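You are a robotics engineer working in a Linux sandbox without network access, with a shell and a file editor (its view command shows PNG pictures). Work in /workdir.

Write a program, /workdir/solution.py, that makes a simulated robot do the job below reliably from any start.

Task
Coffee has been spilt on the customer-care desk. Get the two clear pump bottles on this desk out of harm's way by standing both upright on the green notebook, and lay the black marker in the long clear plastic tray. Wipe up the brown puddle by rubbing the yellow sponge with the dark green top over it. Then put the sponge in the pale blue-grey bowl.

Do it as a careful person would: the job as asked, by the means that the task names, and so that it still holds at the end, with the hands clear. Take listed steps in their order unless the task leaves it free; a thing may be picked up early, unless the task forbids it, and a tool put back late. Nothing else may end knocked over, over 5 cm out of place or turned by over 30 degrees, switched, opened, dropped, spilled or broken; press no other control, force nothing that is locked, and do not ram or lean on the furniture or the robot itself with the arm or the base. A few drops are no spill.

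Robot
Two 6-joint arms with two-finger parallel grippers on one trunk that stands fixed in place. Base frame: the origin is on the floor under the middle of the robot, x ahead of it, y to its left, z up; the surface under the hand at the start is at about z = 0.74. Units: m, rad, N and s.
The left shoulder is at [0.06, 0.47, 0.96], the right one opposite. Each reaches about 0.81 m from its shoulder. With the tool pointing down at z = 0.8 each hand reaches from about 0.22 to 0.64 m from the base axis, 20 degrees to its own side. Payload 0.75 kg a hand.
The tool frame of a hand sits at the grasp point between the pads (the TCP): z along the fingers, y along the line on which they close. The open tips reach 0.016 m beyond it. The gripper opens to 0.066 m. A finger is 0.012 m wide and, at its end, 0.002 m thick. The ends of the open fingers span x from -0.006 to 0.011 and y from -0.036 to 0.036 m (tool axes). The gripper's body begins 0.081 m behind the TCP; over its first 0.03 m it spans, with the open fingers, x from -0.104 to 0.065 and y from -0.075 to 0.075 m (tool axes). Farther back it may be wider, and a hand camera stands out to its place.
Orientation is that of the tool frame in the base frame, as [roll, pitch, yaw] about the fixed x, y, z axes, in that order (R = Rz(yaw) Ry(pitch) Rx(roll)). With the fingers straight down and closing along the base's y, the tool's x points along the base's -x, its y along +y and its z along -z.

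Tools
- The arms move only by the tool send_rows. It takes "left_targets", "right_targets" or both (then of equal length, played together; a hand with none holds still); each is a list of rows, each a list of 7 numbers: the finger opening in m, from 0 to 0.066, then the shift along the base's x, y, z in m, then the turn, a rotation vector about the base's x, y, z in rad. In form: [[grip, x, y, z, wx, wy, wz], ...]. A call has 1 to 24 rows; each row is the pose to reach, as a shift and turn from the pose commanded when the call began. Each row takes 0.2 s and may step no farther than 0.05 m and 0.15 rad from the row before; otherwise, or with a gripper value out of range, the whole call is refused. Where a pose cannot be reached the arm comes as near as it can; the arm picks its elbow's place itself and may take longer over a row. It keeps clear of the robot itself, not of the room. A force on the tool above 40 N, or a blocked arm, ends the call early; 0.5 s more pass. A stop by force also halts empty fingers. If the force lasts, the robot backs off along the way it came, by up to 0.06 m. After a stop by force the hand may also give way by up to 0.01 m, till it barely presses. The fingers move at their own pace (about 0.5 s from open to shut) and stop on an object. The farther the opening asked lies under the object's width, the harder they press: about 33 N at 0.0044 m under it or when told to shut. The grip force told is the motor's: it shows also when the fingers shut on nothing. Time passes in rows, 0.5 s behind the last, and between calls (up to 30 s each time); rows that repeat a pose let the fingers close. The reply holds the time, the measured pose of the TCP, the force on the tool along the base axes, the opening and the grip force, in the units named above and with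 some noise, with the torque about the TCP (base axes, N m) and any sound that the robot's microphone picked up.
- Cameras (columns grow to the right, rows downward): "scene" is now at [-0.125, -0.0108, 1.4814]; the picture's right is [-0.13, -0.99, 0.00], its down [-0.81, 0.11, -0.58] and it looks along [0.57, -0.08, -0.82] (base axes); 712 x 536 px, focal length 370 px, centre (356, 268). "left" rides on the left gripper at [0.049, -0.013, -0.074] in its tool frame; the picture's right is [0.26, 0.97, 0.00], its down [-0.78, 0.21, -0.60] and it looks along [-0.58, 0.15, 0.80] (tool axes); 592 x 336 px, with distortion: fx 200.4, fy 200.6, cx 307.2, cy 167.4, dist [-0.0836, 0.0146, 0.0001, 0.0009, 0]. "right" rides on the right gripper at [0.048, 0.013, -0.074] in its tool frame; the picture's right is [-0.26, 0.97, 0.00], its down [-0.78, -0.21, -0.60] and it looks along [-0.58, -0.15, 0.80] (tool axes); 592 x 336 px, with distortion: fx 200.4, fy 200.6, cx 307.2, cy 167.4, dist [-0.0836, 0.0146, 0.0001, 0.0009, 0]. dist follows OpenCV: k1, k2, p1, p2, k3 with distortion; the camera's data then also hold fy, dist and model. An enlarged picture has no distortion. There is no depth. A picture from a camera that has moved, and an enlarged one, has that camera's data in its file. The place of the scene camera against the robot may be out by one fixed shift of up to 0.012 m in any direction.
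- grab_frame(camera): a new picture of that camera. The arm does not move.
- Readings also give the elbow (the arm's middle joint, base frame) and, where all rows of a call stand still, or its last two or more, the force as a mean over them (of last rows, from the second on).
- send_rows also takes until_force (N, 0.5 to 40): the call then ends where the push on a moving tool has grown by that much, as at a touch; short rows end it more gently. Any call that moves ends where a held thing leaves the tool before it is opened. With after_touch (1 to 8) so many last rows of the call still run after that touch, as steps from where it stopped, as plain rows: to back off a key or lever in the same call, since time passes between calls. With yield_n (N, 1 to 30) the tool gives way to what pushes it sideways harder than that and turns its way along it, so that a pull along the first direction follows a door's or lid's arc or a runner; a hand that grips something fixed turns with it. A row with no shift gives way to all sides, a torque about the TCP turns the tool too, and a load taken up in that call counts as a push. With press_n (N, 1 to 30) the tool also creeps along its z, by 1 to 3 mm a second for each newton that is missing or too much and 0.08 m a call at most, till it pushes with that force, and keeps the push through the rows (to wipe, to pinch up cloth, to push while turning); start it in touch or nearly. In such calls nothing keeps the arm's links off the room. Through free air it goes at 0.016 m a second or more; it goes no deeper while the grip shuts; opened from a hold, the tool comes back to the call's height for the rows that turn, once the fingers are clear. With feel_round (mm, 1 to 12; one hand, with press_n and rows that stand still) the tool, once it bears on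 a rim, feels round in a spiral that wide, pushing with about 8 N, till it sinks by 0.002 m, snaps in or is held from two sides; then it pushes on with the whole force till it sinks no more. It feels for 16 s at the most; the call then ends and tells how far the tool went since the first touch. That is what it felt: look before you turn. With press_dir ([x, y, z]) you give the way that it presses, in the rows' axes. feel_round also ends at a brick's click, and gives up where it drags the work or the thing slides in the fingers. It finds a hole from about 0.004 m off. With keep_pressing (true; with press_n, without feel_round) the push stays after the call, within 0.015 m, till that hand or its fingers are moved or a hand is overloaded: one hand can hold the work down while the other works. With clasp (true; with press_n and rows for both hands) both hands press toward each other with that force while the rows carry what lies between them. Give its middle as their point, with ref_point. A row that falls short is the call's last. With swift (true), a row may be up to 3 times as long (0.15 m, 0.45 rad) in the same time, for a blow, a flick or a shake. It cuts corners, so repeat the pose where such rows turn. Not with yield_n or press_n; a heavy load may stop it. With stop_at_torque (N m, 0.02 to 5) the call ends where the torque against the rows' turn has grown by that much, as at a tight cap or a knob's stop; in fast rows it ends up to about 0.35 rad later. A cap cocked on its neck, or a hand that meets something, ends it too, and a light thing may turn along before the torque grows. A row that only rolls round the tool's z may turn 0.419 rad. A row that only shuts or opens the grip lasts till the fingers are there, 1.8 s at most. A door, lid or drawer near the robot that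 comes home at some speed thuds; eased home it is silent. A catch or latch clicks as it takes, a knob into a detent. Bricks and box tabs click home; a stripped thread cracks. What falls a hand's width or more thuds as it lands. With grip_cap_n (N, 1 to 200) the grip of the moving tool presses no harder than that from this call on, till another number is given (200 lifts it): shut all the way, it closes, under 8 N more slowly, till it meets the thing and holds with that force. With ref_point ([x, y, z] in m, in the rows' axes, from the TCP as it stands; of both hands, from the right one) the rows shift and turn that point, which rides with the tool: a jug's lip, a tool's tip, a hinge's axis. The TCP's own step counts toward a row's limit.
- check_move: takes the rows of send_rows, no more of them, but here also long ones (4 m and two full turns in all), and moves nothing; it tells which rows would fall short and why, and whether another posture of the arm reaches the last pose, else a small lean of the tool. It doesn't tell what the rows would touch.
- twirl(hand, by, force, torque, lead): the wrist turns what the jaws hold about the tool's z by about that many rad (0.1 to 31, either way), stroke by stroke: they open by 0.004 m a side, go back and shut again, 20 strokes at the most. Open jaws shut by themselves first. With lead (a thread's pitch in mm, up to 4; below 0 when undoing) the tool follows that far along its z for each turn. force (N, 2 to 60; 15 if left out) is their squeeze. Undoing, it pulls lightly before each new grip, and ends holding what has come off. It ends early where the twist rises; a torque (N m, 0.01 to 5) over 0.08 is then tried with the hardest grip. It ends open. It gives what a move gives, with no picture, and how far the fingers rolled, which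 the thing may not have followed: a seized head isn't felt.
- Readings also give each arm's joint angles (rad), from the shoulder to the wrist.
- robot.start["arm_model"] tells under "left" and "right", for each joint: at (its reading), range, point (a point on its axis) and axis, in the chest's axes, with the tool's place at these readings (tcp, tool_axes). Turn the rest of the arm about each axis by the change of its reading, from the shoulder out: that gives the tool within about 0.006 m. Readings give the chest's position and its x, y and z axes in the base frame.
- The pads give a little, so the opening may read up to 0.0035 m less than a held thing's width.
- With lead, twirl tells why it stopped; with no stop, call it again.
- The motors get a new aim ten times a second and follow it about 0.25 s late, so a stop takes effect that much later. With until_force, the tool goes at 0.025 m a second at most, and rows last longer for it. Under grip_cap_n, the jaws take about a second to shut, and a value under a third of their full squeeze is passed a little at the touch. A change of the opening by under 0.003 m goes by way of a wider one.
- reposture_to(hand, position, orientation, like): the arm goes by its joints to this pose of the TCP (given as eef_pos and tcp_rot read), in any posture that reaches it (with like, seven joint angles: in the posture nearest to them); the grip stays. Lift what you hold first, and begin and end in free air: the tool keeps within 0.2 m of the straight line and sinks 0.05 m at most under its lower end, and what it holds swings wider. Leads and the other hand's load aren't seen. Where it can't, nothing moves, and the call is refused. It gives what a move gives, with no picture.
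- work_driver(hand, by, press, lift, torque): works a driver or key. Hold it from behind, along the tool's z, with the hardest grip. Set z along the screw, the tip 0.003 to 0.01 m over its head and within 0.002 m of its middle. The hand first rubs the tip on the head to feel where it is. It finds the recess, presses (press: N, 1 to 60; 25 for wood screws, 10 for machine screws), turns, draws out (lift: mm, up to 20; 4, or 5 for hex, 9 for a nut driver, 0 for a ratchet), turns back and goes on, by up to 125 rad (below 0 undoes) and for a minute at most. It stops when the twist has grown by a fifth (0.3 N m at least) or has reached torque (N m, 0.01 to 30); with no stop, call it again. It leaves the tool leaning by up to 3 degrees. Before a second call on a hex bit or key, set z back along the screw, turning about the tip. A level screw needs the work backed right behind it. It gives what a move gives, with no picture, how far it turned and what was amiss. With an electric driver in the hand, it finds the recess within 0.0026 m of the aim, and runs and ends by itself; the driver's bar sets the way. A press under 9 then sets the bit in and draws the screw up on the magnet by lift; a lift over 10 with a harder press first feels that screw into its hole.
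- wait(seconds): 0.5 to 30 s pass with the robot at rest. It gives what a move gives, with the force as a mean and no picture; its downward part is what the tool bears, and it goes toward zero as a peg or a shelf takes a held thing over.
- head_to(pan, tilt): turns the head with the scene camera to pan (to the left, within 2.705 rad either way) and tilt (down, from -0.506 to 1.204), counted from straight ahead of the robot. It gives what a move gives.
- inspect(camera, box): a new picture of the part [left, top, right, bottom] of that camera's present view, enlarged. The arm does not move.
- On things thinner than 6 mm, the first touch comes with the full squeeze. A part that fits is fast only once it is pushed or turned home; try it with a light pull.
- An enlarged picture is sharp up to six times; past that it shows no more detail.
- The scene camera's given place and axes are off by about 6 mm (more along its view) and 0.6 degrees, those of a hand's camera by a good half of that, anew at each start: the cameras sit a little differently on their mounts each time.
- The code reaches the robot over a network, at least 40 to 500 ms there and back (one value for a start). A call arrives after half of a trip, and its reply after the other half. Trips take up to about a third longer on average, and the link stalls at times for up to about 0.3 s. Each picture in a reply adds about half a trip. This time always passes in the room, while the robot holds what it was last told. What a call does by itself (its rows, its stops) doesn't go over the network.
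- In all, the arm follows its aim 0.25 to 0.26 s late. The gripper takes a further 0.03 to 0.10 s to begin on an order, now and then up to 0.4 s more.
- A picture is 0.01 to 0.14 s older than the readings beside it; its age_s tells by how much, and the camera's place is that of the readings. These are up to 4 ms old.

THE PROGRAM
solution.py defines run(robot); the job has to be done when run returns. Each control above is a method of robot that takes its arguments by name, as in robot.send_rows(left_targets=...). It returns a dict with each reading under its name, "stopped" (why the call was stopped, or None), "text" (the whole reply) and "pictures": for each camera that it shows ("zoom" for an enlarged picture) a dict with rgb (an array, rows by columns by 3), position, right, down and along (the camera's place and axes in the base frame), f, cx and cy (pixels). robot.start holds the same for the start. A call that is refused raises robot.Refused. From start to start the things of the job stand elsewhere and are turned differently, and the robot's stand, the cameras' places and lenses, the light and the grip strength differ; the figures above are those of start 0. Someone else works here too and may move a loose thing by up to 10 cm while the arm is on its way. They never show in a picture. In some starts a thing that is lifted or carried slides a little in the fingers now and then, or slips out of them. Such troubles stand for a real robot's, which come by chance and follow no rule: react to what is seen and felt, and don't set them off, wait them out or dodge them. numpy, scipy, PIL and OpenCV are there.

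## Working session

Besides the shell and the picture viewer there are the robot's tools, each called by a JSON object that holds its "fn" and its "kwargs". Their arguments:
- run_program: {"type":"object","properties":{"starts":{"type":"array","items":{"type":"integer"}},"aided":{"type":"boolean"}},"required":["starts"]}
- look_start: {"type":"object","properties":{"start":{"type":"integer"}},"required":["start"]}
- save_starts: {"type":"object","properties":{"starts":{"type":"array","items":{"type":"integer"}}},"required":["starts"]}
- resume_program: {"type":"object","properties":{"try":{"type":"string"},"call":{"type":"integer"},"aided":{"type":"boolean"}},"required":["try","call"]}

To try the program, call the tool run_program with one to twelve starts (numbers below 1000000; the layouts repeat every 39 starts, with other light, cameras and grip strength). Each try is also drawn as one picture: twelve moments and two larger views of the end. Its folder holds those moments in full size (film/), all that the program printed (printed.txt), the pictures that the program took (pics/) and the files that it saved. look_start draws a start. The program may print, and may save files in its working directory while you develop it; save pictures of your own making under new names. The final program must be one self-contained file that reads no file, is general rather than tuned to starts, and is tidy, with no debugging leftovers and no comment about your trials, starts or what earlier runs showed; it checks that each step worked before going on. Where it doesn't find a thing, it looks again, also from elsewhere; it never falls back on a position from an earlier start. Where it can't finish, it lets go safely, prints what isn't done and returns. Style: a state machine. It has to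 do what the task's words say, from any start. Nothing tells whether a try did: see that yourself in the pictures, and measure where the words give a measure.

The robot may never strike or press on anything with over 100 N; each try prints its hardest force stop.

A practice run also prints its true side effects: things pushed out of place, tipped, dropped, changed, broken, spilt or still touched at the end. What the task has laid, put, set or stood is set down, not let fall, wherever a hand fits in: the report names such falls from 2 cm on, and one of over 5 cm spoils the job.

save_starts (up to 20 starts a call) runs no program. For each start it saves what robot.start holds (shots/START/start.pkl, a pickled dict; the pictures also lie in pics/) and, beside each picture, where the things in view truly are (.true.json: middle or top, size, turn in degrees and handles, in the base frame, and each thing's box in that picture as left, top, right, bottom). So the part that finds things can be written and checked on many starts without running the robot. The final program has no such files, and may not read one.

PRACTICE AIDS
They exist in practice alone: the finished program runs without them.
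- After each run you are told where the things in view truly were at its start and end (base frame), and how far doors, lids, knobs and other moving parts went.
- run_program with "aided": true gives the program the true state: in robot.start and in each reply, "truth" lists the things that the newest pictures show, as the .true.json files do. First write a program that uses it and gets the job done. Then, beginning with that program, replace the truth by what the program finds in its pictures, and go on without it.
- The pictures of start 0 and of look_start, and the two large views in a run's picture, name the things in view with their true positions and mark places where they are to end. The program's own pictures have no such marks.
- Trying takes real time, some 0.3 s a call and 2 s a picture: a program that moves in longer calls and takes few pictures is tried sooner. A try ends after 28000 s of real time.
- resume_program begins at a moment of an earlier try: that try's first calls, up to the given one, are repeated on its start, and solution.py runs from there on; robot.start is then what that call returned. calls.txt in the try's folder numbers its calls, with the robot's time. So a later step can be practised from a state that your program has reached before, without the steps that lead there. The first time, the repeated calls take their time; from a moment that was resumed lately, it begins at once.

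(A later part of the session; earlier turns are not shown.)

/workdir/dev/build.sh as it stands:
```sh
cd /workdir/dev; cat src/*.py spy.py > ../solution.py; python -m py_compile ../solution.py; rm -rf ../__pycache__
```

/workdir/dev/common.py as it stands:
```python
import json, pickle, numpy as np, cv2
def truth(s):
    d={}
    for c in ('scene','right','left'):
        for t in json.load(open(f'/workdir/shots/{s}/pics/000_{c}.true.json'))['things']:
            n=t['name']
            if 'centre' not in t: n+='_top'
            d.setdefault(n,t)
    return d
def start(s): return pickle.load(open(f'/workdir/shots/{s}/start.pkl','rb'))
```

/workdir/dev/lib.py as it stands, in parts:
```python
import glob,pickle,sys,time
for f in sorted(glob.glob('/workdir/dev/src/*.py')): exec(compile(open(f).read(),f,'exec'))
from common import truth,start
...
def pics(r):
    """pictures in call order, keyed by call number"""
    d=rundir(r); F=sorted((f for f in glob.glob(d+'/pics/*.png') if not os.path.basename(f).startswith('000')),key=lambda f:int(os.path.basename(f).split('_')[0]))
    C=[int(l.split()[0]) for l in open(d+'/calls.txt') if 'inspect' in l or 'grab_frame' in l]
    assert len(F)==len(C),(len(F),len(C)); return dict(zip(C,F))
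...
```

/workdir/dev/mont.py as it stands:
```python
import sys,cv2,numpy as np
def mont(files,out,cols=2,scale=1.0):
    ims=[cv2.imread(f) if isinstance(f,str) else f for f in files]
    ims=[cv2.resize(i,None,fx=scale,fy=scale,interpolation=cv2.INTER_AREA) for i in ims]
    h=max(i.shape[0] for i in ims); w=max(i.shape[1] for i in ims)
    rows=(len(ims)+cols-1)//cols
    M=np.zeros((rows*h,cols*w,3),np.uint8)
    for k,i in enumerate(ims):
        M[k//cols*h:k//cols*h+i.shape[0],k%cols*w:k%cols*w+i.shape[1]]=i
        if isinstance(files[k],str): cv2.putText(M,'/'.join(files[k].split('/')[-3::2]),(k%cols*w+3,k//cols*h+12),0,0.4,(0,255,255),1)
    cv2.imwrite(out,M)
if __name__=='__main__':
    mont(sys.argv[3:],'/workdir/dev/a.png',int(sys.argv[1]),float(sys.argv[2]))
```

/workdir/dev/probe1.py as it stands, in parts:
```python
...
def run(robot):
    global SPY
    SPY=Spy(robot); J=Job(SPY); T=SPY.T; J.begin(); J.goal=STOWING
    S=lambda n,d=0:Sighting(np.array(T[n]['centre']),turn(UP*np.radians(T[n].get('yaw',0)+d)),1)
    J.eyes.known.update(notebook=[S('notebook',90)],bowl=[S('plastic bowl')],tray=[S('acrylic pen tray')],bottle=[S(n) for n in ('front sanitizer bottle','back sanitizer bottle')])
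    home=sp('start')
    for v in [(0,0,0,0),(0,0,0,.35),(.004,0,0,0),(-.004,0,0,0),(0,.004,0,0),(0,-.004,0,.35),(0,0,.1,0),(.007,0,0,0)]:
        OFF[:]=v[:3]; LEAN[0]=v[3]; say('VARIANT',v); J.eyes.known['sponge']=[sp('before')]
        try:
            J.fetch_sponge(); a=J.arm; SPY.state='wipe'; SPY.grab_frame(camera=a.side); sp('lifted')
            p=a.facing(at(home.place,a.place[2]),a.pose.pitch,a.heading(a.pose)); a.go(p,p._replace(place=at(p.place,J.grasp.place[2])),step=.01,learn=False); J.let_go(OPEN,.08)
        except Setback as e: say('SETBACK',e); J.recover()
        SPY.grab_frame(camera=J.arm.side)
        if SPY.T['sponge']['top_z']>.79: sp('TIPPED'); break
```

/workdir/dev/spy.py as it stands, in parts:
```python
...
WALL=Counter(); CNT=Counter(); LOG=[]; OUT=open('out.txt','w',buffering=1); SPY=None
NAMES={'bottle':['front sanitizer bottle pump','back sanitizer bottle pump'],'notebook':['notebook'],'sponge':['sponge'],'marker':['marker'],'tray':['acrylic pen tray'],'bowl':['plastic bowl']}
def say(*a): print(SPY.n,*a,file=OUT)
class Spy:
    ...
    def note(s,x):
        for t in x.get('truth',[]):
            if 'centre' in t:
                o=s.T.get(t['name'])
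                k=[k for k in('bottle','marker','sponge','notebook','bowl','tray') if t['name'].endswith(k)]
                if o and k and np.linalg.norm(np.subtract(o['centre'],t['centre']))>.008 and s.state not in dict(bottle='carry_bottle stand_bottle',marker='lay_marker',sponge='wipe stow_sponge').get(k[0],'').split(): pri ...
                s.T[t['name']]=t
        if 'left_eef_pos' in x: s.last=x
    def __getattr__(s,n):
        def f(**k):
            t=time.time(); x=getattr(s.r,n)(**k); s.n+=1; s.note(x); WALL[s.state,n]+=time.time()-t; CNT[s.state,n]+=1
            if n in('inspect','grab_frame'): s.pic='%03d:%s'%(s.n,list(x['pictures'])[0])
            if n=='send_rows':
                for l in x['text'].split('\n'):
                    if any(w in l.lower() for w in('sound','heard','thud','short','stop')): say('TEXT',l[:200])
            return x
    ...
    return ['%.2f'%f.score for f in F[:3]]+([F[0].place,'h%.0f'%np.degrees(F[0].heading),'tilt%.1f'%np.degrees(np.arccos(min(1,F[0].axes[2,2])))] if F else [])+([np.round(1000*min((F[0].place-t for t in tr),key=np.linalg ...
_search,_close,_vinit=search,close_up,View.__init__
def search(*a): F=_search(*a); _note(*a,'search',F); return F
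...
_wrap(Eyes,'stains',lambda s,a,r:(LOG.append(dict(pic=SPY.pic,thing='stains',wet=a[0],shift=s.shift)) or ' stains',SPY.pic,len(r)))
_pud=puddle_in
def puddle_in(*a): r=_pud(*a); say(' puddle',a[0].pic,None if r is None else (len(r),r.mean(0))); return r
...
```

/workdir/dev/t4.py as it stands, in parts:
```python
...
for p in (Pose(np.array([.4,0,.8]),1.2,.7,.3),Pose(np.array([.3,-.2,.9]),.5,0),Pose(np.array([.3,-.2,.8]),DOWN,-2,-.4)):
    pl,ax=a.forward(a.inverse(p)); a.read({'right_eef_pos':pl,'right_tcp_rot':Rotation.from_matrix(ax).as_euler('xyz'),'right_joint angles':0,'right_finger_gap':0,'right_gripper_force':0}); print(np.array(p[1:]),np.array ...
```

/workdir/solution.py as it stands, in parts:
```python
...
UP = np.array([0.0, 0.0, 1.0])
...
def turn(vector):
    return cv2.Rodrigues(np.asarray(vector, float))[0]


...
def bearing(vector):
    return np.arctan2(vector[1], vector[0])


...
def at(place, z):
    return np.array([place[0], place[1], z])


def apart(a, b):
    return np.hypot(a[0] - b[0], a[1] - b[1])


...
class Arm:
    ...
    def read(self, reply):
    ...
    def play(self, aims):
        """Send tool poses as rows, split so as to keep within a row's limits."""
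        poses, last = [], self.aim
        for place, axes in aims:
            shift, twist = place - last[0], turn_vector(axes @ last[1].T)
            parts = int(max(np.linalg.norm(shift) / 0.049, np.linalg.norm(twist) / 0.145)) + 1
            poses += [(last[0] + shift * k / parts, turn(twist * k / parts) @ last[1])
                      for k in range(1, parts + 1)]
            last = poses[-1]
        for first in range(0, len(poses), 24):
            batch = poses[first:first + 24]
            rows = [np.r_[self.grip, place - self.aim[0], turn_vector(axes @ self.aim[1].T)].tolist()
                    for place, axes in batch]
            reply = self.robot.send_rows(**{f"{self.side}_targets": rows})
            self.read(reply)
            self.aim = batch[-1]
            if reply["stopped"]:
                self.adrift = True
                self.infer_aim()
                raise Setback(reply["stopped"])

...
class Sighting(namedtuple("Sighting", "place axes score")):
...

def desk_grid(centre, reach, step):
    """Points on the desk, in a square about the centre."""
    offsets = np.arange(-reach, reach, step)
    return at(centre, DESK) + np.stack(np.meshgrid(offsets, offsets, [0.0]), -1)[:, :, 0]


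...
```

```bash
cd /workdir/dev; sed -i 's/J.begin(); J.goal=STOWING/J.begin(); J.goal=STOWING; J.puddle=np.array([[.4,0,.74]])/' probe1.py
cat > fake.py <<'EOF'
"""offline smoke test of ../solution.py: toy kinematics, toy perception"""
import sys,os,copy,numpy as np
from scipy.spatial.transform import Rotation as Ro
sys.path.insert(0,'/workdir/dev')
from common import truth,start
s=int(sys.argv[1]) if len(sys.argv)>1 else 3
S,T=start(s),truth(s); os.makedirs('/tmp/fake',exist_ok=True); os.chdir('/tmp/fake')
G={}; exec(compile(open('/workdir/solution.py').read(),'solution.py','exec'),G); globals().update({k:G[k] for k in 'Sighting turn UP at apart bearing'.split()})
k=np.array(T['sponge']['corners']); d=max(k[1]-k[0],k[2]-k[1],key=lambda d:np.hypot(*d[:2]))
mk=lambda n,z,dd=0:[at(T[n]['centre'],z),turn(UP*np.radians(T[n].get('yaw',0)+dd))]
W=dict(bottle=[mk('front sanitizer bottle',.91),mk('back sanitizer bottle',.91)],notebook=[mk('notebook',.752,90)],marker=[mk('marker',.749,90)],tray=[mk('acrylic pen tray',.788)],sponge=[mk('sponge',.772,np.degrees(bearing(d)))],bowl=[mk('plastic bowl',.796)])
def fs(v,th,c,r,*a): return [Sighting(p.copy(),x,.9) for p,x in W.get(th.name,[]) if apart(p,c)<np.max(r)*1.3+.02]
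def fc(v,th,c,r,*a): return (fs(v,th,c,r) or [None])[0]
def fr(v,im,th,g,give): return g._replace(score=.9*any(apart(p,g.place)<.004 for p,_ in W.get(th.name,[])))
pud=W['tray'][0][0]+W['tray'][0][1]@[-.028,-.3,0]
def fp(*a): return G['desk_grid'](pud,.035,.002).reshape(-1,3)
for n,m,f in (('search','_search',fs),('close_up','_close',fc),('puddle_in','_pud',fp),('refine','',fr),('vetted','',lambda v,i,t,f:f)): G[m if m in G else n]=f
G['Eyes'].stains=lambda s,w:w[:0]
class Robot:
    class Refused(Exception): pass
    def __init__(r): r.start=dict(S,truth=list(T.values())); r.x=dict(r.start,text='',stopped=None); r.held=None; r.n=0
    def send_rows(r,**k):
        r.n+=1; side='left' if 'left_targets' in k else 'right'; R=np.array(k[side+'_targets']); D=np.diff(np.vstack([R[0]*0,R]),axis=0)
        assert len(R)<=24 and np.linalg.norm(D[:,1:4],axis=1).max()<=.05 and 0<=R[:,0].min() and R[:,0].max()<=.066
        x=r.x; p=np.array(x[side+'_eef_pos']); dR=Ro.from_rotvec(R[-1,4:]); q=p+R[-1,1:4]; x[side+'_eef_pos']=q; x[side+'_tcp_rot']=(dR*Ro.from_euler('xyz',x[side+'_tcp_rot'])).as_euler('xyz'); g=R[-1,0]
        if r.held: o=r.held[0]; o[0]=q+dR.apply(o[0]-p); o[1]=dR.as_matrix()@o[1]
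        if r.held and g>r.held[1]: r.held[0][0][2]=r.held[2]; r.held=None
        for n,w in (('bottle',.031),('marker',.0157),('sponge',.039)):
            for o in W[n]:
                if not r.held and g<w and np.linalg.norm(o[0]-q)<.025: r.held=o,w,o[0][2]
        x[side+'_finger_gap']=r.held[1] if r.held else g; x[side+'_gripper_force']=7 if r.held else 0; x['time']+=len(R)*.2+.8
        return dict(x)
    def reposture_to(r,**k): return dict(r.x)
    head_to=wait=reposture_to
    def grab_frame(r,camera): return dict(pictures={camera:S['pictures'][camera]})
    def inspect(r,camera,box): return dict(pictures={'zoom':S['pictures'][camera]})
R=Robot(); G['run'](R); print('ok',R.n,'moves',round(R.x['time']),'s')
EOF
cat src/*.py spy.py > ../solution.py; python fake.py 3 2>&1 | tail -5; cat src/*.py spy.py probe1.py > ../solution.py; python fake.py 3 2>&1 | tail -5; grep -c SP /tmp/fake/out.txt; grep SETB /tmp/fake/out.txt | head -3
```

```text
The job is done.
ok 153 moves 366 s
ok 118 moves 279 s
25
```

{"fn": "run_program", "kwargs": {"starts": [2,3,17,26], "aided": true}}

```text
start 2: the program crashed; ended at 36 s after 19 calls; force stops 0; side effects: sponge is still touched; sponge was laid on the spill, not wiped over it; picture: runs/015_start2/film.png
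truly, at the start (base frame, m): front sanitizer bottle middle [0.546, 0.078, 0.835], turned 77.0 degrees; notebook middle [0.363, 0.242, 0.746], turned 35.0 degrees; back sanitizer bottle middle [0.574, -0.08, 0.831], turned -122.0 degrees; marker middle [0.48, -0.233, 0.749], turned -180.0 degrees; acrylic pen tray top [0.402, -0.33, 0.743], turned 180.0 degrees; sponge middle [0.31, 0.016, 0.756]; plastic bowl middle [0.342, -0.167, 0.768], turned 8.0 degrees; back sanitizer bottle pump middle [0.572, -0.084, 0.942], slid to -0.0 (shut 0.0, open 0.013); acrylic pen tray middle [0.402, -0.33, 0.764], turned 180.0 degrees; marker cap middle [0.479, -0.281, 0.75], turned -180.0 degrees; mug middle [0.59, 0.73, 0.787], turned 20.0 degrees; front sanitizer bottle pump middle [0.548, 0.074, 0.95], slid to -0.0 (shut 0.0, open 0.013); control key middle [0.591, -0.334, 0.754], slid to 0.0 (shut 0.0, open 0.003); caps key middle [0.616, -0.306, 0.756], slid to 0.0 (shut 0.0, open 0.003); shift key middle [0.609, -0.324, 0.755], slid to 0.0 (shut 0.0, open 0.003); tab key middle [0.625, -0.289, 0.757], slid to 0.0 (shut 0.0, open 0.003)
truly, at the end (base frame, m): front sanitizer bottle middle [0.546, 0.078, 0.835], turned 77.0 degrees; notebook middle [0.363, 0.242, 0.746], turned 35.0 degrees; back sanitizer bottle middle [0.574, -0.08, 0.831], turned -122.0 degrees; marker middle [0.48, -0.233, 0.749], turned -180.0 degrees; acrylic pen tray top [0.402, -0.33, 0.743], turned 180.0 degrees; sponge middle [0.303, 0.009, 0.756]; plastic bowl middle [0.342, -0.167, 0.768], turned 8.0 degrees; front sanitizer bottle pump middle [0.548, 0.074, 0.95], slid to -0.0 (shut 0.0, open 0.013); back sanitizer bottle pump middle [0.572, -0.084, 0.942], slid to -0.0 (shut 0.0, open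 0.013); marker cap middle [0.479, -0.281, 0.75], turned -180.0 degrees; acrylic pen tray middle [0.402, -0.33, 0.764], turned 180.0 degrees; extension card middle [0.56, 0.26, 0.74], turned -94.0 degrees; escape key middle [0.644, -0.252, 0.759], slid to 0.0 (shut 0.0, open 0.003); tick key middle [0.632, -0.27, 0.758], slid to 0.0 (shut 0.0, open 0.003); tab key middle [0.625, -0.289, 0.757], slid to 0.0 (shut 0.0, open 0.003); caps key middle [0.616, -0.306, 0.756], slid to 0.0 (shut 0.0, open 0.003)
truly, parts that move: back sanitizer bottle pump slides from 0 (shut) to 13 (open) mm: -0 at the start, -0 to -0 on the way, -0 at the end; front sanitizer bottle pump slides from 0 (shut) to 13 (open) mm: -0 at the start, -0 to -0 on the way, -0 at the end; control key slides from 0 (shut) to 3 (open) mm: 0 at the start, 0 to 0 on the way, 0 at the end; caps key slides from 0 (shut) to 3 (open) mm: 0 at the start, 0 to 0 on the way, 0 at the end; shift key slides from 0 (shut) to 3 (open) mm: 0 at the start, 0 to 0 on the way, 0 at the end; tab key slides from 0 (shut) to 3 (open) mm: 0 at the start, 0 to 0 on the way, 0 at the end; tick key slides from 0 (shut) to 3 (open) mm: 0 at the start, 0 to 0 on the way, 0 at the end; escape key slides from 0 (shut) to 3 (open) mm: 0 at the start, 0 to 0 on the way, 0 at the end

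  File "solution.py", line 1266, in f
    try: return g(s)
                ~^^^
  File "solution.py", line 1174, in fetch_sponge
    arm.go(shifted(arm.pose, UP * 0.025), step=0.01)
    ~~~~~~^^^^^^^^^^^^^^^^^^^^^^^^^^^^^^^^^^^^^^^^^^
  File "solution.py", line 1250, in f
    r=g(s,*a,**k); say(*fmt(s,a,r)); return r
  File "solution.py", line 225, in go
    self.follow([self.inverse(pose) for pose in lined([self.pose, *poses], step)], learn)
    ~~~~~~~~~~~^^^^^^^^^^^^^^^^^^^^^^^^^^^^^^^^^^^^^^^^^^^^^^^^^^^^^^^^^^^^^^^^^^^^^^^^^^
  File "solution.py", line 211, in follow
    self.play([self.forward(q) for q in aims])
    ~~~~~~~~~^^^^^^^^^^^^^^^^^^^^^^^^^^^^^^^^^
  File "solution.py", line 195, in play
    raise Setback(reply["stopped"])
<run_path>.Setback: stopped in row 2 (left hand): the held thing left the tool; the commanded pose is now the measured one

During handling of the above exception, another exception occurred:

Traceback (most recent call last):
  File "solution.py", line 1302, in run
    except Setback as e: say('SETBACK',e); J.recover()
                                           ~~~~~~~~~^^
  File "solution.py", line 1266, in f
    try: return g(s)
                ~^^^
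  File "solution.py", line 994, in recover
    arm.lower(arm.pose, self.grasp.place[2] - 0.005)
    ~~~~~~~~~^^^^^^^^^^^^^^^^^^^^^^^^^^^^^^^^^^^^^^^
  File "solution.py", line 1250, in f
    r=g(s,*a,**k); say(*fmt(s,a,r)); return r
  File "solution.py", line 239, in lower
    self.go(pose._replace(place=at(pose.place, height)), step=0.005, learn=False)
    ~~~~~~~^^^^^^^^^^^^^^^^^^^^^^^^^^^^^^^^^^^^^^^^^^^^^^^^^^^^^^^^^^^^^^^^^^^^^^
  File "solution.py", line 1250, in f
    r=g(s,*a,**k); say(*fmt(s,a,r)); return r
  File "solution.py", line 225, in go
    self.follow([self.inverse(pose) for pose in lined([self.pose, *poses], step)], learn)
    ~~~~~~~~~~~^^^^^^^^^^^^^^^^^^^^^^^^^^^^^^^^^^^^^^^^^^^^^^^^^^^^^^^^^^^^^^^^^^^^^^^^^^
  File "solution.py", line 211, in follow
    self.play([self.forward(q) for q in aims])
    ~~~~~~~~~^^^^^^^^^^^^^^^^^^^^^^^^^^^^^^^^^
  File "solution.py", line 195, in play
    raise Setback(reply["stopped"])
<run_path>.Setback: stopped in row 2 (left hand): the held thing left the tool; the commanded pose is now the measured one

start 3: the program ran to its end; ended at 145 s after 79 calls; force stops 0; side effects: sponge is still touched; sponge was laid on the spill, not wiped over it; picture: runs/015_start3/film.png
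truly, at the start (base frame, m): front sanitizer bottle middle [0.559, -0.025, 0.835], turned -22.0 degrees; notebook middle [0.352, 0.15, 0.746], turned -32.0 degrees; back sanitizer bottle middle [0.658, -0.102, 0.831], turned 111.0 degrees; marker middle [0.48, -0.333, 0.749], turned -180.0 degrees; acrylic pen tray top [0.402, -0.43, 0.743], turned 180.0 degrees; sponge middle [0.303, -0.072, 0.756]; plastic bowl middle [0.349, -0.262, 0.768], turned 168.0 degrees; front sanitizer bottle pump middle [0.555, -0.027, 0.95], slid to -0.0 (shut 0.0, open 0.013); extension card middle [0.56, 0.16, 0.74], turned -94.0 degrees; acrylic pen tray middle [0.402, -0.43, 0.764], turned 180.0 degrees; back sanitizer bottle pump middle [0.656, -0.098, 0.942], slid to -0.0 (shut 0.0, open 0.013); marker cap middle [0.479, -0.381, 0.75], turned -180.0 degrees; ticket card middle [0.57, 0.32, 0.74], turned -87.0 degrees; control key middle [0.591, -0.434, 0.754], slid to 0.0 (shut 0.0, open 0.003); caps key middle [0.616, -0.406, 0.756], slid to 0.0 (shut 0.0, open 0.003); shift key middle [0.609, -0.424, 0.755], slid to 0.0 (shut 0.0, open 0.003)
truly, at the end (base frame, m): front sanitizer bottle middle [0.559, -0.025, 0.835], turned -22.0 degrees; notebook middle [0.352, 0.15, 0.746], turned -32.0 degrees; back sanitizer bottle middle [0.658, -0.102, 0.831], turned 111.0 degrees; marker middle [0.48, -0.333, 0.749], turned -180.0 degrees; acrylic pen tray top [0.402, -0.43, 0.743], turned 180.0 degrees; sponge middle [0.299, -0.08, 0.818]; plastic bowl middle [0.349, -0.262, 0.768], turned 168.0 degrees; front sanitizer bottle pump middle [0.555, -0.027, 0.95], slid to -0.0 (shut 0.0, open 0.013); marker cap middle [0.479, -0.381, 0.75], turned -180.0 degrees; back sanitizer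 bottle pump middle [0.656, -0.098, 0.942], slid to -0.0 (shut 0.0, open 0.013); extension card middle [0.56, 0.16, 0.74], turned -94.0 degrees; acrylic pen tray middle [0.402, -0.43, 0.764], turned 180.0 degrees; mug middle [0.59, 0.63, 0.787], turned 20.0 degrees; escape key middle [0.644, -0.352, 0.759], slid to 0.0 (shut 0.0, open 0.003); tick key middle [0.632, -0.37, 0.758], slid to 0.0 (shut 0.0, open 0.003)
truly, parts that move: front sanitizer bottle pump slides from 0 (shut) to 13 (open) mm: -0 at the start, -0 to -0 on the way, -0 at the end; back sanitizer bottle pump slides from 0 (shut) to 13 (open) mm: -0 at the start, -0 to -0 on the way, -0 at the end; control key slides from 0 (shut) to 3 (open) mm: 0 at the start, 0 to 0 on the way, 0 at the end; caps key slides from 0 (shut) to 3 (open) mm: 0 at the start, 0 to 0 on the way, 0 at the end; shift key slides from 0 (shut) to 3 (open) mm: 0 at the start, 0 to 0 on the way, 0 at the end; tab key slides from 0 (shut) to 3 (open) mm: 0 at the start, 0 to 0 on the way, 0 at the end; function key slides from 0 (shut) to 3 (open) mm: 0 at the start, 0 to 0 on the way, 0 at the end; alt key slides from 0 (shut) to 3 (open) mm: 0 at the start, 0 to 0 on the way, 0 at the end

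start 17: the program ran to its end; ended at 105 s after 60 calls; force stops 0; side effects: sponge tipped; sponge was laid on the spill, not wiped over it; picture: runs/015_start17/film.png
truly, at the start (base frame, m): front sanitizer bottle middle [0.571, -0.044, 0.835], turned 30.0 degrees; notebook middle [0.366, 0.177, 0.746], turned 33.0 degrees; back sanitizer bottle middle [0.606, -0.139, 0.831], turned 76.0 degrees; marker middle [0.53, -0.333, 0.749], turned -180.0 degrees; acrylic pen tray top [0.452, -0.43, 0.743], turned 180.0 degrees; sponge middle [0.333, -0.121, 0.756]; plastic bowl middle [0.39, -0.26, 0.768], turned 180.0 degrees; back sanitizer bottle pump middle [0.607, -0.135, 0.942], slid to -0.0 (shut 0.0, open 0.013); front sanitizer bottle pump middle [0.57, -0.048, 0.95], slid to -0.0 (shut 0.0, open 0.013); mug middle [0.64, 0.63, 0.787], turned 20.0 degrees; acrylic pen tray middle [0.452, -0.43, 0.764], turned 180.0 degrees; marker cap middle [0.529, -0.381, 0.75], turned -180.0 degrees; coaching phone speaker key middle [0.691, 0.731, 0.78], slid to 0.0 (shut 0.0, open 0.002); coaching phone mute key middle [0.709, 0.731, 0.801], slid to 0.0 (shut 0.0, open 0.002); coaching phone hold key middle [0.727, 0.731, 0.823], slid to 0.0 (shut 0.0, open 0.002); coaching phone hash key middle [0.691, 0.765, 0.78], slid to 0.0 (shut 0.0, open 0.002)
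truly, at the end (base frame, m): front sanitizer bottle middle [0.571, -0.044, 0.835], turned 30.0 degrees; notebook middle [0.366, 0.177, 0.746], turned 33.0 degrees; back sanitizer bottle middle [0.606, -0.139, 0.831], turned 76.0 degrees; marker middle [0.53, -0.333, 0.749], turned -180.0 degrees; sponge middle [0.35, -0.124, 0.811]; plastic bowl middle [0.39, -0.26, 0.768], turned 180.0 degrees; front sanitizer bottle pump middle [0.57, -0.048, 0.95], slid to -0.0 (shut 0.0, open 0.013); back sanitizer bottle pump middle [0.607, -0.135, 0.942], slid to -0.0 (shut 0.0, open 0.013); marker cap middle [0.529, -0.381, 0.75], turned -180.0 degrees; acrylic pen tray middle [0.452, -0.43, 0.764], turned 180.0 degrees; extension card middle [0.61, 0.16, 0.74], turned -94.0 degrees; mug middle [0.64, 0.63, 0.787], turned 20.0 degrees
truly, parts that move: back sanitizer bottle pump slides from 0 (shut) to 13 (open) mm: -0 at the start, -0 to -0 on the way, -0 at the end; front sanitizer bottle pump slides from 0 (shut) to 13 (open) mm: -0 at the start, -0 to -0 on the way, -0 at the end; coaching phone speaker key slides from 0 (shut) to 2 (open) mm: 0 at the start, 0 to 0 on the way, 0 at the end; coaching phone mute key slides from 0 (shut) to 2 (open) mm: 0 at the start, 0 to 0 on the way, 0 at the end; coaching phone hold key slides from 0 (shut) to 2 (open) mm: 0 at the start, 0 to 0 on the way, 0 at the end; coaching phone hash key slides from 0 (shut) to 2 (open) mm: 0 at the start, 0 to 0 on the way, 0 at the end; control key slides from 0 (shut) to 3 (open) mm: 0 at the start, 0 to 0 on the way, 0 at the end; caps key slides from 0 (shut) to 3 (open) mm: 0 at the start, 0 to 0 on the way, 0 at the end

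start 26: the program ran to its end; ended at 46 s after 26 calls; force stops 0; side effects: sponge is still touched; sponge was laid on the spill, not wiped over it; picture: runs/015_start26/film.png
truly, at the start (base frame, m): front sanitizer bottle middle [0.54, 0.081, 0.835], turned 63.0 degrees; notebook middle [0.402, 0.33, 0.746], turned -164.0 degrees; back sanitizer bottle middle [0.63, 0.054, 0.831], turned -74.0 degrees; marker middle [0.48, -0.183, 0.749], turned -180.0 degrees; acrylic pen tray top [0.403, -0.28, 0.743], turned -180.0 degrees; sponge middle [0.31, 0.092, 0.756]; plastic bowl middle [0.356, -0.106, 0.768], turned -12.0 degrees; front sanitizer bottle pump middle [0.541, 0.077, 0.95], slid to -0.0 (shut 0.0, open 0.013); back sanitizer bottle pump middle [0.631, 0.05, 0.942], slid to -0.0 (shut 0.0, open 0.013); acrylic pen tray middle [0.403, -0.28, 0.764], turned -180.0 degrees; marker cap middle [0.479, -0.23, 0.75], turned -180.0 degrees; extension card middle [0.56, 0.31, 0.74], turned -94.0 degrees; tick key middle [0.632, -0.22, 0.758], slid to 0.0 (shut 0.0, open 0.003); escape key middle [0.644, -0.202, 0.759], slid to 0.0 (shut 0.0, open 0.003); control key middle [0.591, -0.284, 0.754], slid to 0.0 (shut 0.0, open 0.003); tab key middle [0.625, -0.238, 0.757], slid to 0.0 (shut 0.0, open 0.003)
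truly, at the end (base frame, m): front sanitizer bottle middle [0.54, 0.081, 0.835], turned 63.0 degrees; notebook middle [0.402, 0.33, 0.746], turned -164.0 degrees; back sanitizer bottle middle [0.63, 0.054, 0.831], turned -74.0 degrees; marker middle [0.48, -0.183, 0.749], turned -180.0 degrees; acrylic pen tray top [0.403, -0.28, 0.743], turned -180.0 degrees; sponge middle [0.31, 0.096, 0.81]; plastic bowl middle [0.356, -0.106, 0.768], turned -12.0 degrees; front sanitizer bottle pump middle [0.541, 0.077, 0.95], slid to -0.0 (shut 0.0, open 0.013); back sanitizer bottle pump middle [0.631, 0.05, 0.942], slid to -0.0 (shut 0.0, open 0.013); extension card middle [0.56, 0.31, 0.74], turned -94.0 degrees; marker cap middle [0.479, -0.23, 0.75], turned -180.0 degrees; acrylic pen tray middle [0.403, -0.28, 0.764], turned -180.0 degrees
truly, parts that move: front sanitizer bottle pump slides from 0 (shut) to 13 (open) mm: -0 at the start, -0 to -0 on the way, -0 at the end; back sanitizer bottle pump slides from 0 (shut) to 13 (open) mm: -0 at the start, -0 to -0 on the way, -0 at the end; tick key slides from 0 (shut) to 3 (open) mm: 0 at the start, 0 to 0 on the way, 0 at the end; escape key slides from 0 (shut) to 3 (open) mm: 0 at the start, 0 to 0 on the way, 0 at the end; control key slides from 0 (shut) to 3 (open) mm: 0 at the start, 0 to 0 on the way, 0 at the end; tab key slides from 0 (shut) to 3 (open) mm: 0 at the start, 0 to 0 on the way, 0 at the end; caps key slides from 0 (shut) to 3 (open) mm: 0 at the start, 0 to 0 on the way, 0 at the end
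```

```bash
cd /workdir/runs; for s in 2 3 17 26; do echo == $s; grep -E "SP |VARI|SETB|jaws" 015_start$s/out.txt | grep -v "SP before" | cut -c1-110; done; sed -n 1,32p 015_start26/out.txt | cut -c1-150
```

```text
== 2
6 SP start [0.31, 0.016, 0.756] top 0.772 z [0.743 0.743 0.757 0.743] h124
6 VARIANT (0, 0, 0, 0)
16 SP entered [0.302, 0.008, 0.756] top 0.772 z [0.769 0.743 0.757 0.743] h123
17  jaws 0.038 gap 0.0527 3.2
18 SETBACK Setback('stopped in row 2 (left hand): the held thing left the tool; the commanded pose is now the 
18 SETBACK stopped in row 2 (left hand): the held thing left the tool; the commanded pose is now the measured 
19 SETBACK Setback('stopped in row 2 (left hand): the held thing left the tool; the commanded pose is now the 
== 3
7 SP start [0.303, -0.072, 0.756] top 0.772 z [0.757 0.743 0.743 0.743] h176
7 VARIANT (0, 0, 0, 0)
17 SP entered [0.302, -0.08, 0.756] top 0.772 z [0.757 0.743 0.743 0.743] h175
18  jaws 0.038 gap 0.0395 6.9
20 SP lifted [0.301, -0.081, 0.777] top 0.795 z [0.764 0.764 0.765 0.765] h175
23  jaws 0.066 gap 0.066 0.0
25 VARIANT (0, 0, 0, 0.35)
35 SP entered [0.301, -0.07, 0.756] top 0.772 z [0.757 0.769 0.743 0.743] h174
36  jaws 0.038 gap 0.0396 7.4
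38 SP lifted [0.301, -0.07, 0.779] top 0.796 z [0.766 0.766 0.766 0.765] h175
41  jaws 0.066 gap 0.066 0.0
43 VARIANT (0.004, 0, 0, 0)
53 SP entered [0.301, -0.1, 0.756] top 0.772 z [0.769 0.743 0.743 0.757] h173
54  jaws 0.038 gap 0.0394 6.6
56 SP lifted [0.301, -0.101, 0.778] top 0.796 z [0.765 0.765 0.766 0.766] h173
59  jaws 0.066 gap 0.066 0.1
61 VARIANT (-0.004, 0, 0, 0)
71 SP entered [0.3, -0.094, 0.756] top 0.772 z [0.757 0.743 0.743 0.769] h172
72  jaws 0.038 gap 0.0396 7.1
74 SP lifted [0.299, -0.094, 0.78] top 0.797 z [0.766 0.767 0.767 0.767] h172
77  jaws 0.066 gap 0.0655 0.0
79 SP TIPPED [0.299, -0.081, 0.817] top 0.836 z [0.806 0.825 0.827 0.808] h177
== 17
6 SP start [0.333, -0.121, 0.756] top 0.772 z [0.743 0.743 0.743 0.757] h87
6 VARIANT (0, 0, 0, 0)
16 SP entered [0.341, -0.121, 0.756] top 0.772 z [0.769 0.743 0.769 0.769] h87
17  jaws 0.038 gap 0.0405 6.1
19 SP lifted [0.34, -0.122, 0.774] top 0.793 z [0.762 0.761 0.761 0.763] h87
22  jaws 0.066 gap 0.066 0.1
24 VARIANT (0, 0, 0, 0.35)
34 SP entered [0.323, -0.121, 0.756] top 0.772 z [0.743 0.743 0.757 0.769] h86
35  jaws 0.038 gap 0.0398 6.6
37 SP lifted [0.323, -0.12, 0.776] top 0.794 z [0.763 0.763 0.764 0.765] h86
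40  jaws 0.066 gap 0.066 0.3
42 VARIANT (0.004, 0, 0, 0)
52 SP entered [0.331, -0.119, 0.76] top 0.783 z [0.767 0.767 0.755 0.756] h87
53  jaws 0.038 gap 0.0394 6.6
55 SP lifted [0.335, -0.12, 0.772] top 0.803 z [0.768 0.767 0.778 0.778] h88
58  jaws 0.066 gap 0.0656 0.1
60 SP TIPPED [0.35, -0.123, 0.811] top 0.85 z [0.799 0.82  0.823 0.8  ] h84
== 26
7 SP start [0.31, 0.092, 0.756] top 0.772 z [0.743 0.757 0.743 0.743] h52
7 VARIANT (0, 0, 0, 0)
18 SP entered [0.303, 0.096, 0.756] top 0.772 z [0.757 0.769 0.743 0.743] h50
19  jaws 0.038 gap 0.0392 7.0
21 SP lifted [0.303, 0.098, 0.777] top 0.795 z [0.764 0.764 0.764 0.765] h51
24  jaws 0.066 gap 0.0659 0.2
26 SP TIPPED [0.31, 0.095, 0.811] top 0.838 z [0.819 0.809 0.802 0.812] h59
0 STATE begin t=0 cpu 0
3   go l [0.33 0.52 1.08] p90 s0 n2 err [-0.2 -1.7 -0.4] F [-1.5, 0.0, -3.1] gap 0.0659 0.1
7   go r [ 0.33 -0.52  1.08] p90 s0 n2 err [2.5 0.1 1.5] F [1.5, -0.6, -0.1] gap 0.0659 0.1
7 SP start [0.31, 0.092, 0.756] top 0.772 z [0.743 0.757 0.743 0.743] h52
7 VARIANT (0, 0, 0, 0)
7 SP before [0.31, 0.092, 0.756] top 0.772 z [0.743 0.757 0.743 0.743] h52
7 STATE fetch_sponge t=13 cpu 1
9   go l [0.3161 0.0999 0.86  ] p90 s-72 n3 err [0.6 0.8 1.5] F [-6.8, 10.0, -3.6] gap 0.0659 0.1
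10  see 010:left sponge 0.96 [0.3053 0.0937 0.7735] h50 tilt1.0 [-5.  2. 18.]
11   go l [0.3053 0.0937 0.8185] p90 s-74 n1 err [ 0.6 -0.3  0.8] F [-1.2, 1.1, -1.3] gap 0.0659 0.1
12  see 012:left sponge 0.96 [0.3084 0.0945 0.7723] h50 tilt1.0 [-2.  2. 16.]
13   go l [0.3084 0.0945 0.8023] p90 s-74 n1 err [ 0.9 -0.4  0.2] F [3.3, -4.7, -0.9] gap 0.0659 0.0
14  see 014:left sponge 0.96 [0.3095 0.0948 0.7724] h50 tilt1.1 [-1.  3. 16.]
15   go l [0.3167 0.0848 0.8061] p90 s-74 n1 err [0.9 0.1 1.2] F [-1.2, 2.1, -0.6] gap 0.0659 0.1
16 MOVED sponge [0.31, 0.092, 0.756] [0.303, 0.096, 0.756] None
17   go l [0.3006 0.0983 0.7684] p90 s-73 n4 err [-0.3 -0.4 -0.2] F [-1.2, 1.8, -2.7] gap 0.0659 0.0
18 SP entered [0.303, 0.096, 0.756] top 0.772 z [0.757 0.769 0.743 0.743] h50
19  jaws 0.038 gap 0.0392 7.0
20 MOVED sponge [0.303, 0.096, 0.756] [0.303, 0.098, 0.777] None
20   go l [0.3006 0.0981 0.7934] p90 s-73 n1 err [-0.5  1.1 -2. ] F [2.7, -3.6, -3.0] gap 0.0392 6.9
21 SP lifted [0.303, 0.098, 0.777] top 0.795 z [0.764 0.764 0.764 0.765] h51
22   go l [0.31   0.092  0.7682] p90 s-74 n2 err [0.2 0.8 1.5] F [-6.0, 8.7, -0.1] gap 0.0392 6.5
23   go l [0.3102 0.0928 0.7697] p90 s-74 n1 err [-0.1 -0.3  0.2] F [1.4, -3.0, -1.7] gap 0.0392 6.4
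24  jaws 0.066 gap 0.0659 0.2
25   go l [0.3099 0.0929 0.8501] p90 s-74 n1 err [ 0.4 -1.1  0.2] F [2.4, -3.6, -1.1] gap 0.0659 0.0
26 SP TIPPED [0.31, 0.095, 0.811] top 0.838 z [0.819 0.809 0.802 0.812] h59
```

```bash
cd /workdir/runs; grep -E "^(15|16|17|18|19) " 015_start2/out.txt | cut -c1-150; tail -5 015_start2/calls.txt | cut -c1-200; grep -h "jaws" 013_start2/out.txt | head -20 | tr '\n' ';'; grep -c "left the tool" 013_start*/out.txt
```

```text
15   go l [0.3065 0.0168 0.7669] p90 s5 n4 err [-2.   1.3 -2.6] F [4.6, -8.4, -2.8] gap 0.066 0.1
16 SP entered [0.302, 0.008, 0.756] top 0.772 z [0.769 0.743 0.757 0.743] h123
17 TEXT stopped in row 2 (left hand): the held thing left the tool; the commanded pose is now the measured one
17  jaws 0.038 gap 0.0527 3.2
18 TEXT stopped in row 2 (left hand): the held thing left the tool; the commanded pose is now the measured one
18 SETBACK Setback('stopped in row 2 (left hand): the held thing left the tool; the commanded pose is now the measured one')
18 SETBACK stopped in row 2 (left hand): the held thing left the tool; the commanded pose is now the measured one
18 STATE recover t=35 cpu 1
19 TEXT stopped in row 2 (left hand): the held thing left the tool; the commanded pose is now the measured one
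19 SETBACK Setback('stopped in row 2 (left hand): the held thing left the tool; the commanded pose is now the measured one')
15 31.8 s send_rows
16 32.0 s grab_frame
17 33.7 s send_rows
18 34.8 s send_rows
19 35.8 s send_rows
20  jaws 0.0 gap 0.0293 25.5;52  jaws 0.066 gap 0.066 0.1;68  jaws 0.0 gap 0.0309 25.3;99  jaws 0.066 gap 0.0658 0.1;118  jaws 0.0 gap 0.0157 24.8;131  jaws 0.021199999999999997 gap 0.0207 0.0;133  jaws 0.021199999999999997 gap 0.0207 0.0;149  jaws 0.066 gap 0.0659 1.2;169  jaws 0.038 gap 0.0378 0.1;171  jaws 0.066 gap 0.0658 0.1;194  jaws 0.066 gap 0.066 0.0;216  jaws 0.066 gap 0.0658 0.1;237  jaws 0.066 gap 0.0658 0.1;013_start14/out.txt:0
013_start2/out.txt:2
013_start29/out.txt:0
013_start3/out.txt:0
```

```bash
cd /workdir/dev; cat pv.py | head -20; python - <<'EOF'
from lib import *
ims=[]
for r,ns in (('015_start26',(14,18,21,26)),('015_start17',(52,55))):
    P=pics(r)
    for n in ns: ims.append(cv2.resize(cv2.imread(P[n]),None,fx=.7,fy=.7))
cv2.imwrite('a.png',np.vstack([np.hstack(ims[:3]),np.hstack(ims[3:])]))
EOF
```

```text
from lib import *
P=pics(sys.argv[1]); ims=[]
for n in sys.argv[4:]:
    im=cv2.imread(P[int(n)]); cv2.putText(im,n,(5,25),0,.9,(0,255,255),2); ims.append(im)
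mont(ims,'a.png',int(sys.argv[2]),float(sys.argv[3]))
```

View /workdir/dev/a.png

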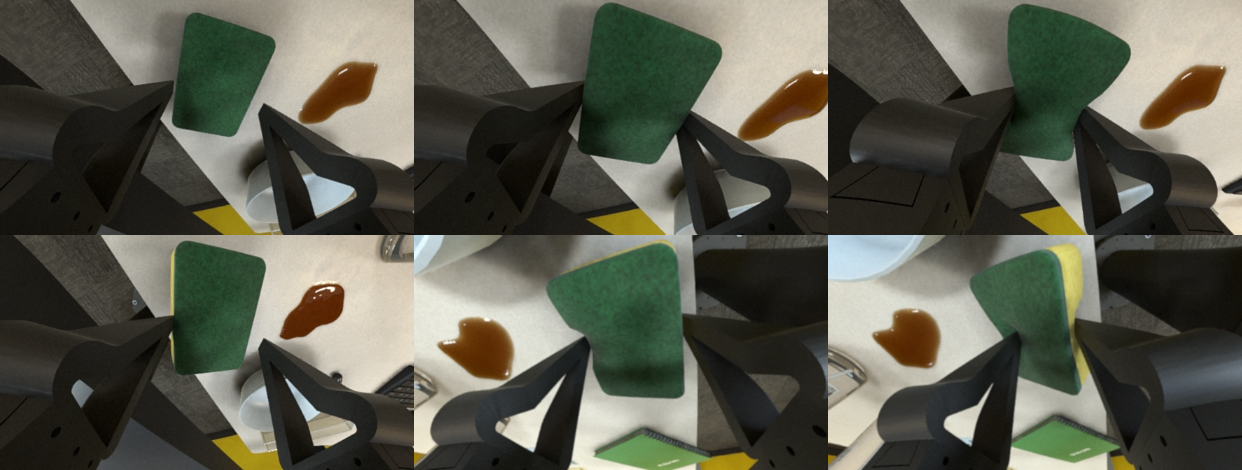

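```bash
cd /workdir/dev; ls ../runs/015_start26/film | tr '\n' ' '; python - <<'EOF'
from lib import *
ims=[]
for r in ('015_start26','015_start3','015_start17'):
    P=pics(r); ims.append(cv2.resize(cv2.imread(P[max(P)])[10:250,170:450],None,fx=1.5,fy=1.5,interpolation=cv2.INTER_CUBIC))
cv2.imwrite('a.png',np.hstack(ims)); print(cv2.imread('../runs/015_start26/film.png').shape)
EOF
```

```text
00_0s.png 01_6s.png 02_6s.png 03_12s.png 04_19s.png 05_25s.png 06_25s.png 07_34s.png 08_41s.png 09_46s.png 10_46s.png 11_46s.png (1000, 1280, 3)
```

View /workdir/dev/a.png

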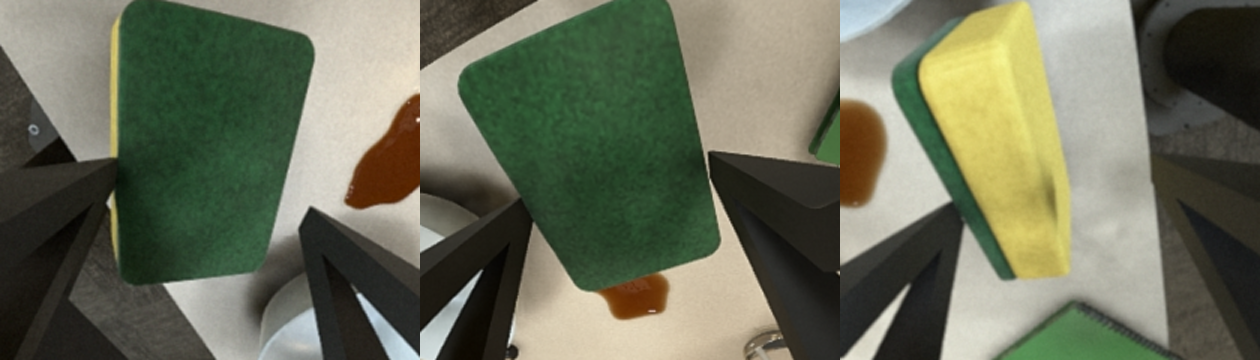

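```bash
cd /workdir; cat > solution.py <<'EOF'
def run(robot):
    def go(rows,**k):
        r=robot.send_rows(left_targets=rows,**k); t=[t for t in r.get('truth',[]) if t['name']=='sponge']
        print(round(r['time'],1),len(rows),rows[-1][0],rows[-1][3],'gap',r['left_finger_gap'],r['left_gripper_force'],'z',r['left_eef_pos'][2],(r['stopped'] or '')[:18],[(x['centre'],x['top_z']) for x in t])
    for i in range(4): go([[.038,0,0,0,0,0,0]]*2)
    robot.grab_frame(camera='left')
    for i in range(3): go([[.038,0,0,.005*k,0,0,0] for k in (1,2,3,3)])
    robot.grab_frame(camera='left')
    go([[.038,0,0,0,0,0,0]]*10)
    go([[.038,0,0,-.01*k,0,0,0] for k in (1,2,3,4,4.5)])
    for i in range(3):
        go([[.066,0,0,0,0,0,0]]*2)
        go([[.038,0,0,0,0,0,0]]*(2,1,2)[i])
        go([[.038,0,0,0,0,0,0]]*2)
    robot.grab_frame(camera='left')
EOF
```

```text
(no output)
```

{"fn": "resume_program", "kwargs": {"try": "015_start2", "call": 15, "aided": true}}

```text
start 2: the program ran to its end; ended at 61 s after 21 calls; force stops 0; side effects: sponge is still touched; sponge was laid on the spill, not wiped over it; picture: runs/016_start2/film.png
truly, at the start (base frame, m): front sanitizer bottle middle [0.546, 0.078, 0.835], turned 77.0 degrees; notebook middle [0.363, 0.242, 0.746], turned 35.0 degrees; back sanitizer bottle middle [0.574, -0.08, 0.831], turned -122.0 degrees; marker middle [0.48, -0.233, 0.749], turned -180.0 degrees; acrylic pen tray top [0.402, -0.33, 0.743], turned 180.0 degrees; sponge middle [0.31, 0.016, 0.756]; plastic bowl middle [0.342, -0.167, 0.768], turned 8.0 degrees; back sanitizer bottle pump middle [0.572, -0.084, 0.942], slid to -0.0 (shut 0.0, open 0.013); acrylic pen tray middle [0.402, -0.33, 0.764],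 turned 180.0 degrees; marker cap middle [0.479, -0.281, 0.75], turned -180.0 degrees; mug middle [0.59, 0.73, 0.787], turned 20.0 degrees; front sanitizer bottle pump middle [0.548, 0.074, 0.95], slid to -0.0 (shut 0.0, open 0.013); control key middle [0.591, -0.334, 0.754], slid to 0.0 (shut 0.0, open 0.003); caps key middle [0.616, -0.306, 0.756], slid to 0.0 (shut 0.0, open 0.003); shift key middle [0.609, -0.324, 0.755], slid to 0.0 (shut 0.0, open 0.003); tab key middle [0.625, -0.289, 0.757], slid to 0.0 (shut 0.0, open 0.003)
truly, at the end (base frame, m): front sanitizer bottle middle [0.546, 0.078, 0.835], turned 77.0 degrees; notebook middle [0.363, 0.242, 0.746], turned 35.0 degrees; back sanitizer bottle middle [0.574, -0.08, 0.831], turned -122.0 degrees; marker middle [0.48, -0.233, 0.749], turned -180.0 degrees; acrylic pen tray top [0.402, -0.33, 0.743], turned 180.0 degrees; sponge middle [0.306, 0.012, 0.756]; plastic bowl middle [0.342, -0.167, 0.768], turned 8.0 degrees; front sanitizer bottle pump middle [0.548, 0.074, 0.95], slid to -0.0 (shut 0.0, open 0.013); back sanitizer bottle pump middle [0.572, -0.084, 0.942], slid to -0.0 (shut 0.0, open 0.013); marker cap middle [0.479, -0.281, 0.75], turned -180.0 degrees; extension card middle [0.56, 0.26, 0.74], turned -94.0 degrees; acrylic pen tray middle [0.402, -0.33, 0.764], turned 180.0 degrees; escape key middle [0.644, -0.252, 0.759], slid to 0.0 (shut 0.0, open 0.003); tick key middle [0.632, -0.27, 0.758], slid to 0.0 (shut 0.0, open 0.003); tab key middle [0.625, -0.289, 0.757], slid to 0.0 (shut 0.0, open 0.003); caps key middle [0.616, -0.306, 0.756], slid to 0.0 (shut 0.0, open 0.003)
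truly, parts that move: back sanitizer bottle pump slides from 0 (shut) to 13 (open) mm: -0 at the start, -0 to -0 on the way, -0 at the end; front sanitizer bottle pump slides from 0 (shut) to 13 (open) mm: -0 at the start, -0 to -0 on the way, -0 at the end; control key slides from 0 (shut) to 3 (open) mm: 0 at the start, 0 to 0 on the way, 0 at the end; caps key slides from 0 (shut) to 3 (open) mm: 0 at the start, 0 to 0 on the way, 0 at the end; shift key slides from 0 (shut) to 3 (open) mm: 0 at the start, 0 to 0 on the way, 0 at the end; tab key slides from 0 (shut) to 3 (open) mm: 0 at the start, 0 to 0 on the way, 0 at the end; tick key slides from 0 (shut) to 3 (open) mm: 0 at the start, 0 to 0 on the way, 0 at the end; escape key slides from 0 (shut) to 3 (open) mm: 0 at the start, 0 to 0 on the way, 0 at the end
33.4 2 0.038 0 gap 0.0521 3.7 z 0.7647 stopped in row 2 ( [([0.303, 0.009, 0.757], 0.773)]
34.3 2 0.038 0 gap 0.0524 2.6 z 0.7647 stopped in row 2 ( [([0.303, 0.009, 0.757], 0.773)]
35.4 2 0.038 0 gap 0.0525 2.8 z 0.7643 stopped in row 2 ( [([0.303, 0.009, 0.756], 0.772)]
36.5 2 0.038 0 gap 0.0375 8.0 z 0.7646 stopped in row 2 ( [([0.303, 0.009, 0.756], 0.773)]
39.0 4 0.038 0.015 gap 0.0387 7.9 z 0.7658  [([0.301, 0.014, 0.757], 0.774)]
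40.5 4 0.038 0.015 gap 0.0365 7.4 z 0.7777  [([0.301, 0.014, 0.768], 0.785)]
41.7 4 0.038 0.015 gap 0.0523 2.8 z 0.7842 stopped in row 3 ( [([0.301, 0.014, 0.776], 0.793)]
44.8 10 0.038 0 gap 0.0391 6.6 z 0.7836  [([0.301, 0.013, 0.774], 0.791)]
46.6 5 0.038 -0.045 gap 0.0395 8.5 z 0.759  [([0.302, 0.011, 0.756], 0.773)]
47.9 2 0.066 0 gap 0.0641 0.1 z 0.7595  [([0.312, 0.017, 0.756], 0.772)]
49.6 2 0.038 0 gap 0.0517 1.3 z 0.7593 stopped in row 2 ( [([0.305, 0.012, 0.756], 0.772)]
50.6 2 0.038 0 gap 0.0529 3.3 z 0.7594 stopped in row 2 ( [([0.303, 0.01, 0.756], 0.772)]
52.4 2 0.066 0 gap 0.066 0.1 z 0.7598  [([0.306, 0.012, 0.756], 0.772)]
53.8 1 0.038 0 gap 0.053 2.8 z 0.7596 stopped in row 1 ( [([0.304, 0.011, 0.756], 0.772)]
55.0 2 0.038 0 gap 0.0405 7.4 z 0.7591 stopped in row 2 ( [([0.304, 0.011, 0.756], 0.773)]
56.8 2 0.066 0 gap 0.0656 0.0 z 0.7598  [([0.307, 0.012, 0.756], 0.772)]
58.3 2 0.038 0 gap 0.0405 7.4 z 0.7598 stopped in row 2 ( [([0.306, 0.012, 0.756], 0.773)]
60.1 2 0.038 0 gap 0.0399 7.1 z 0.7594  [([0.306, 0.013, 0.756], 0.773)]
```

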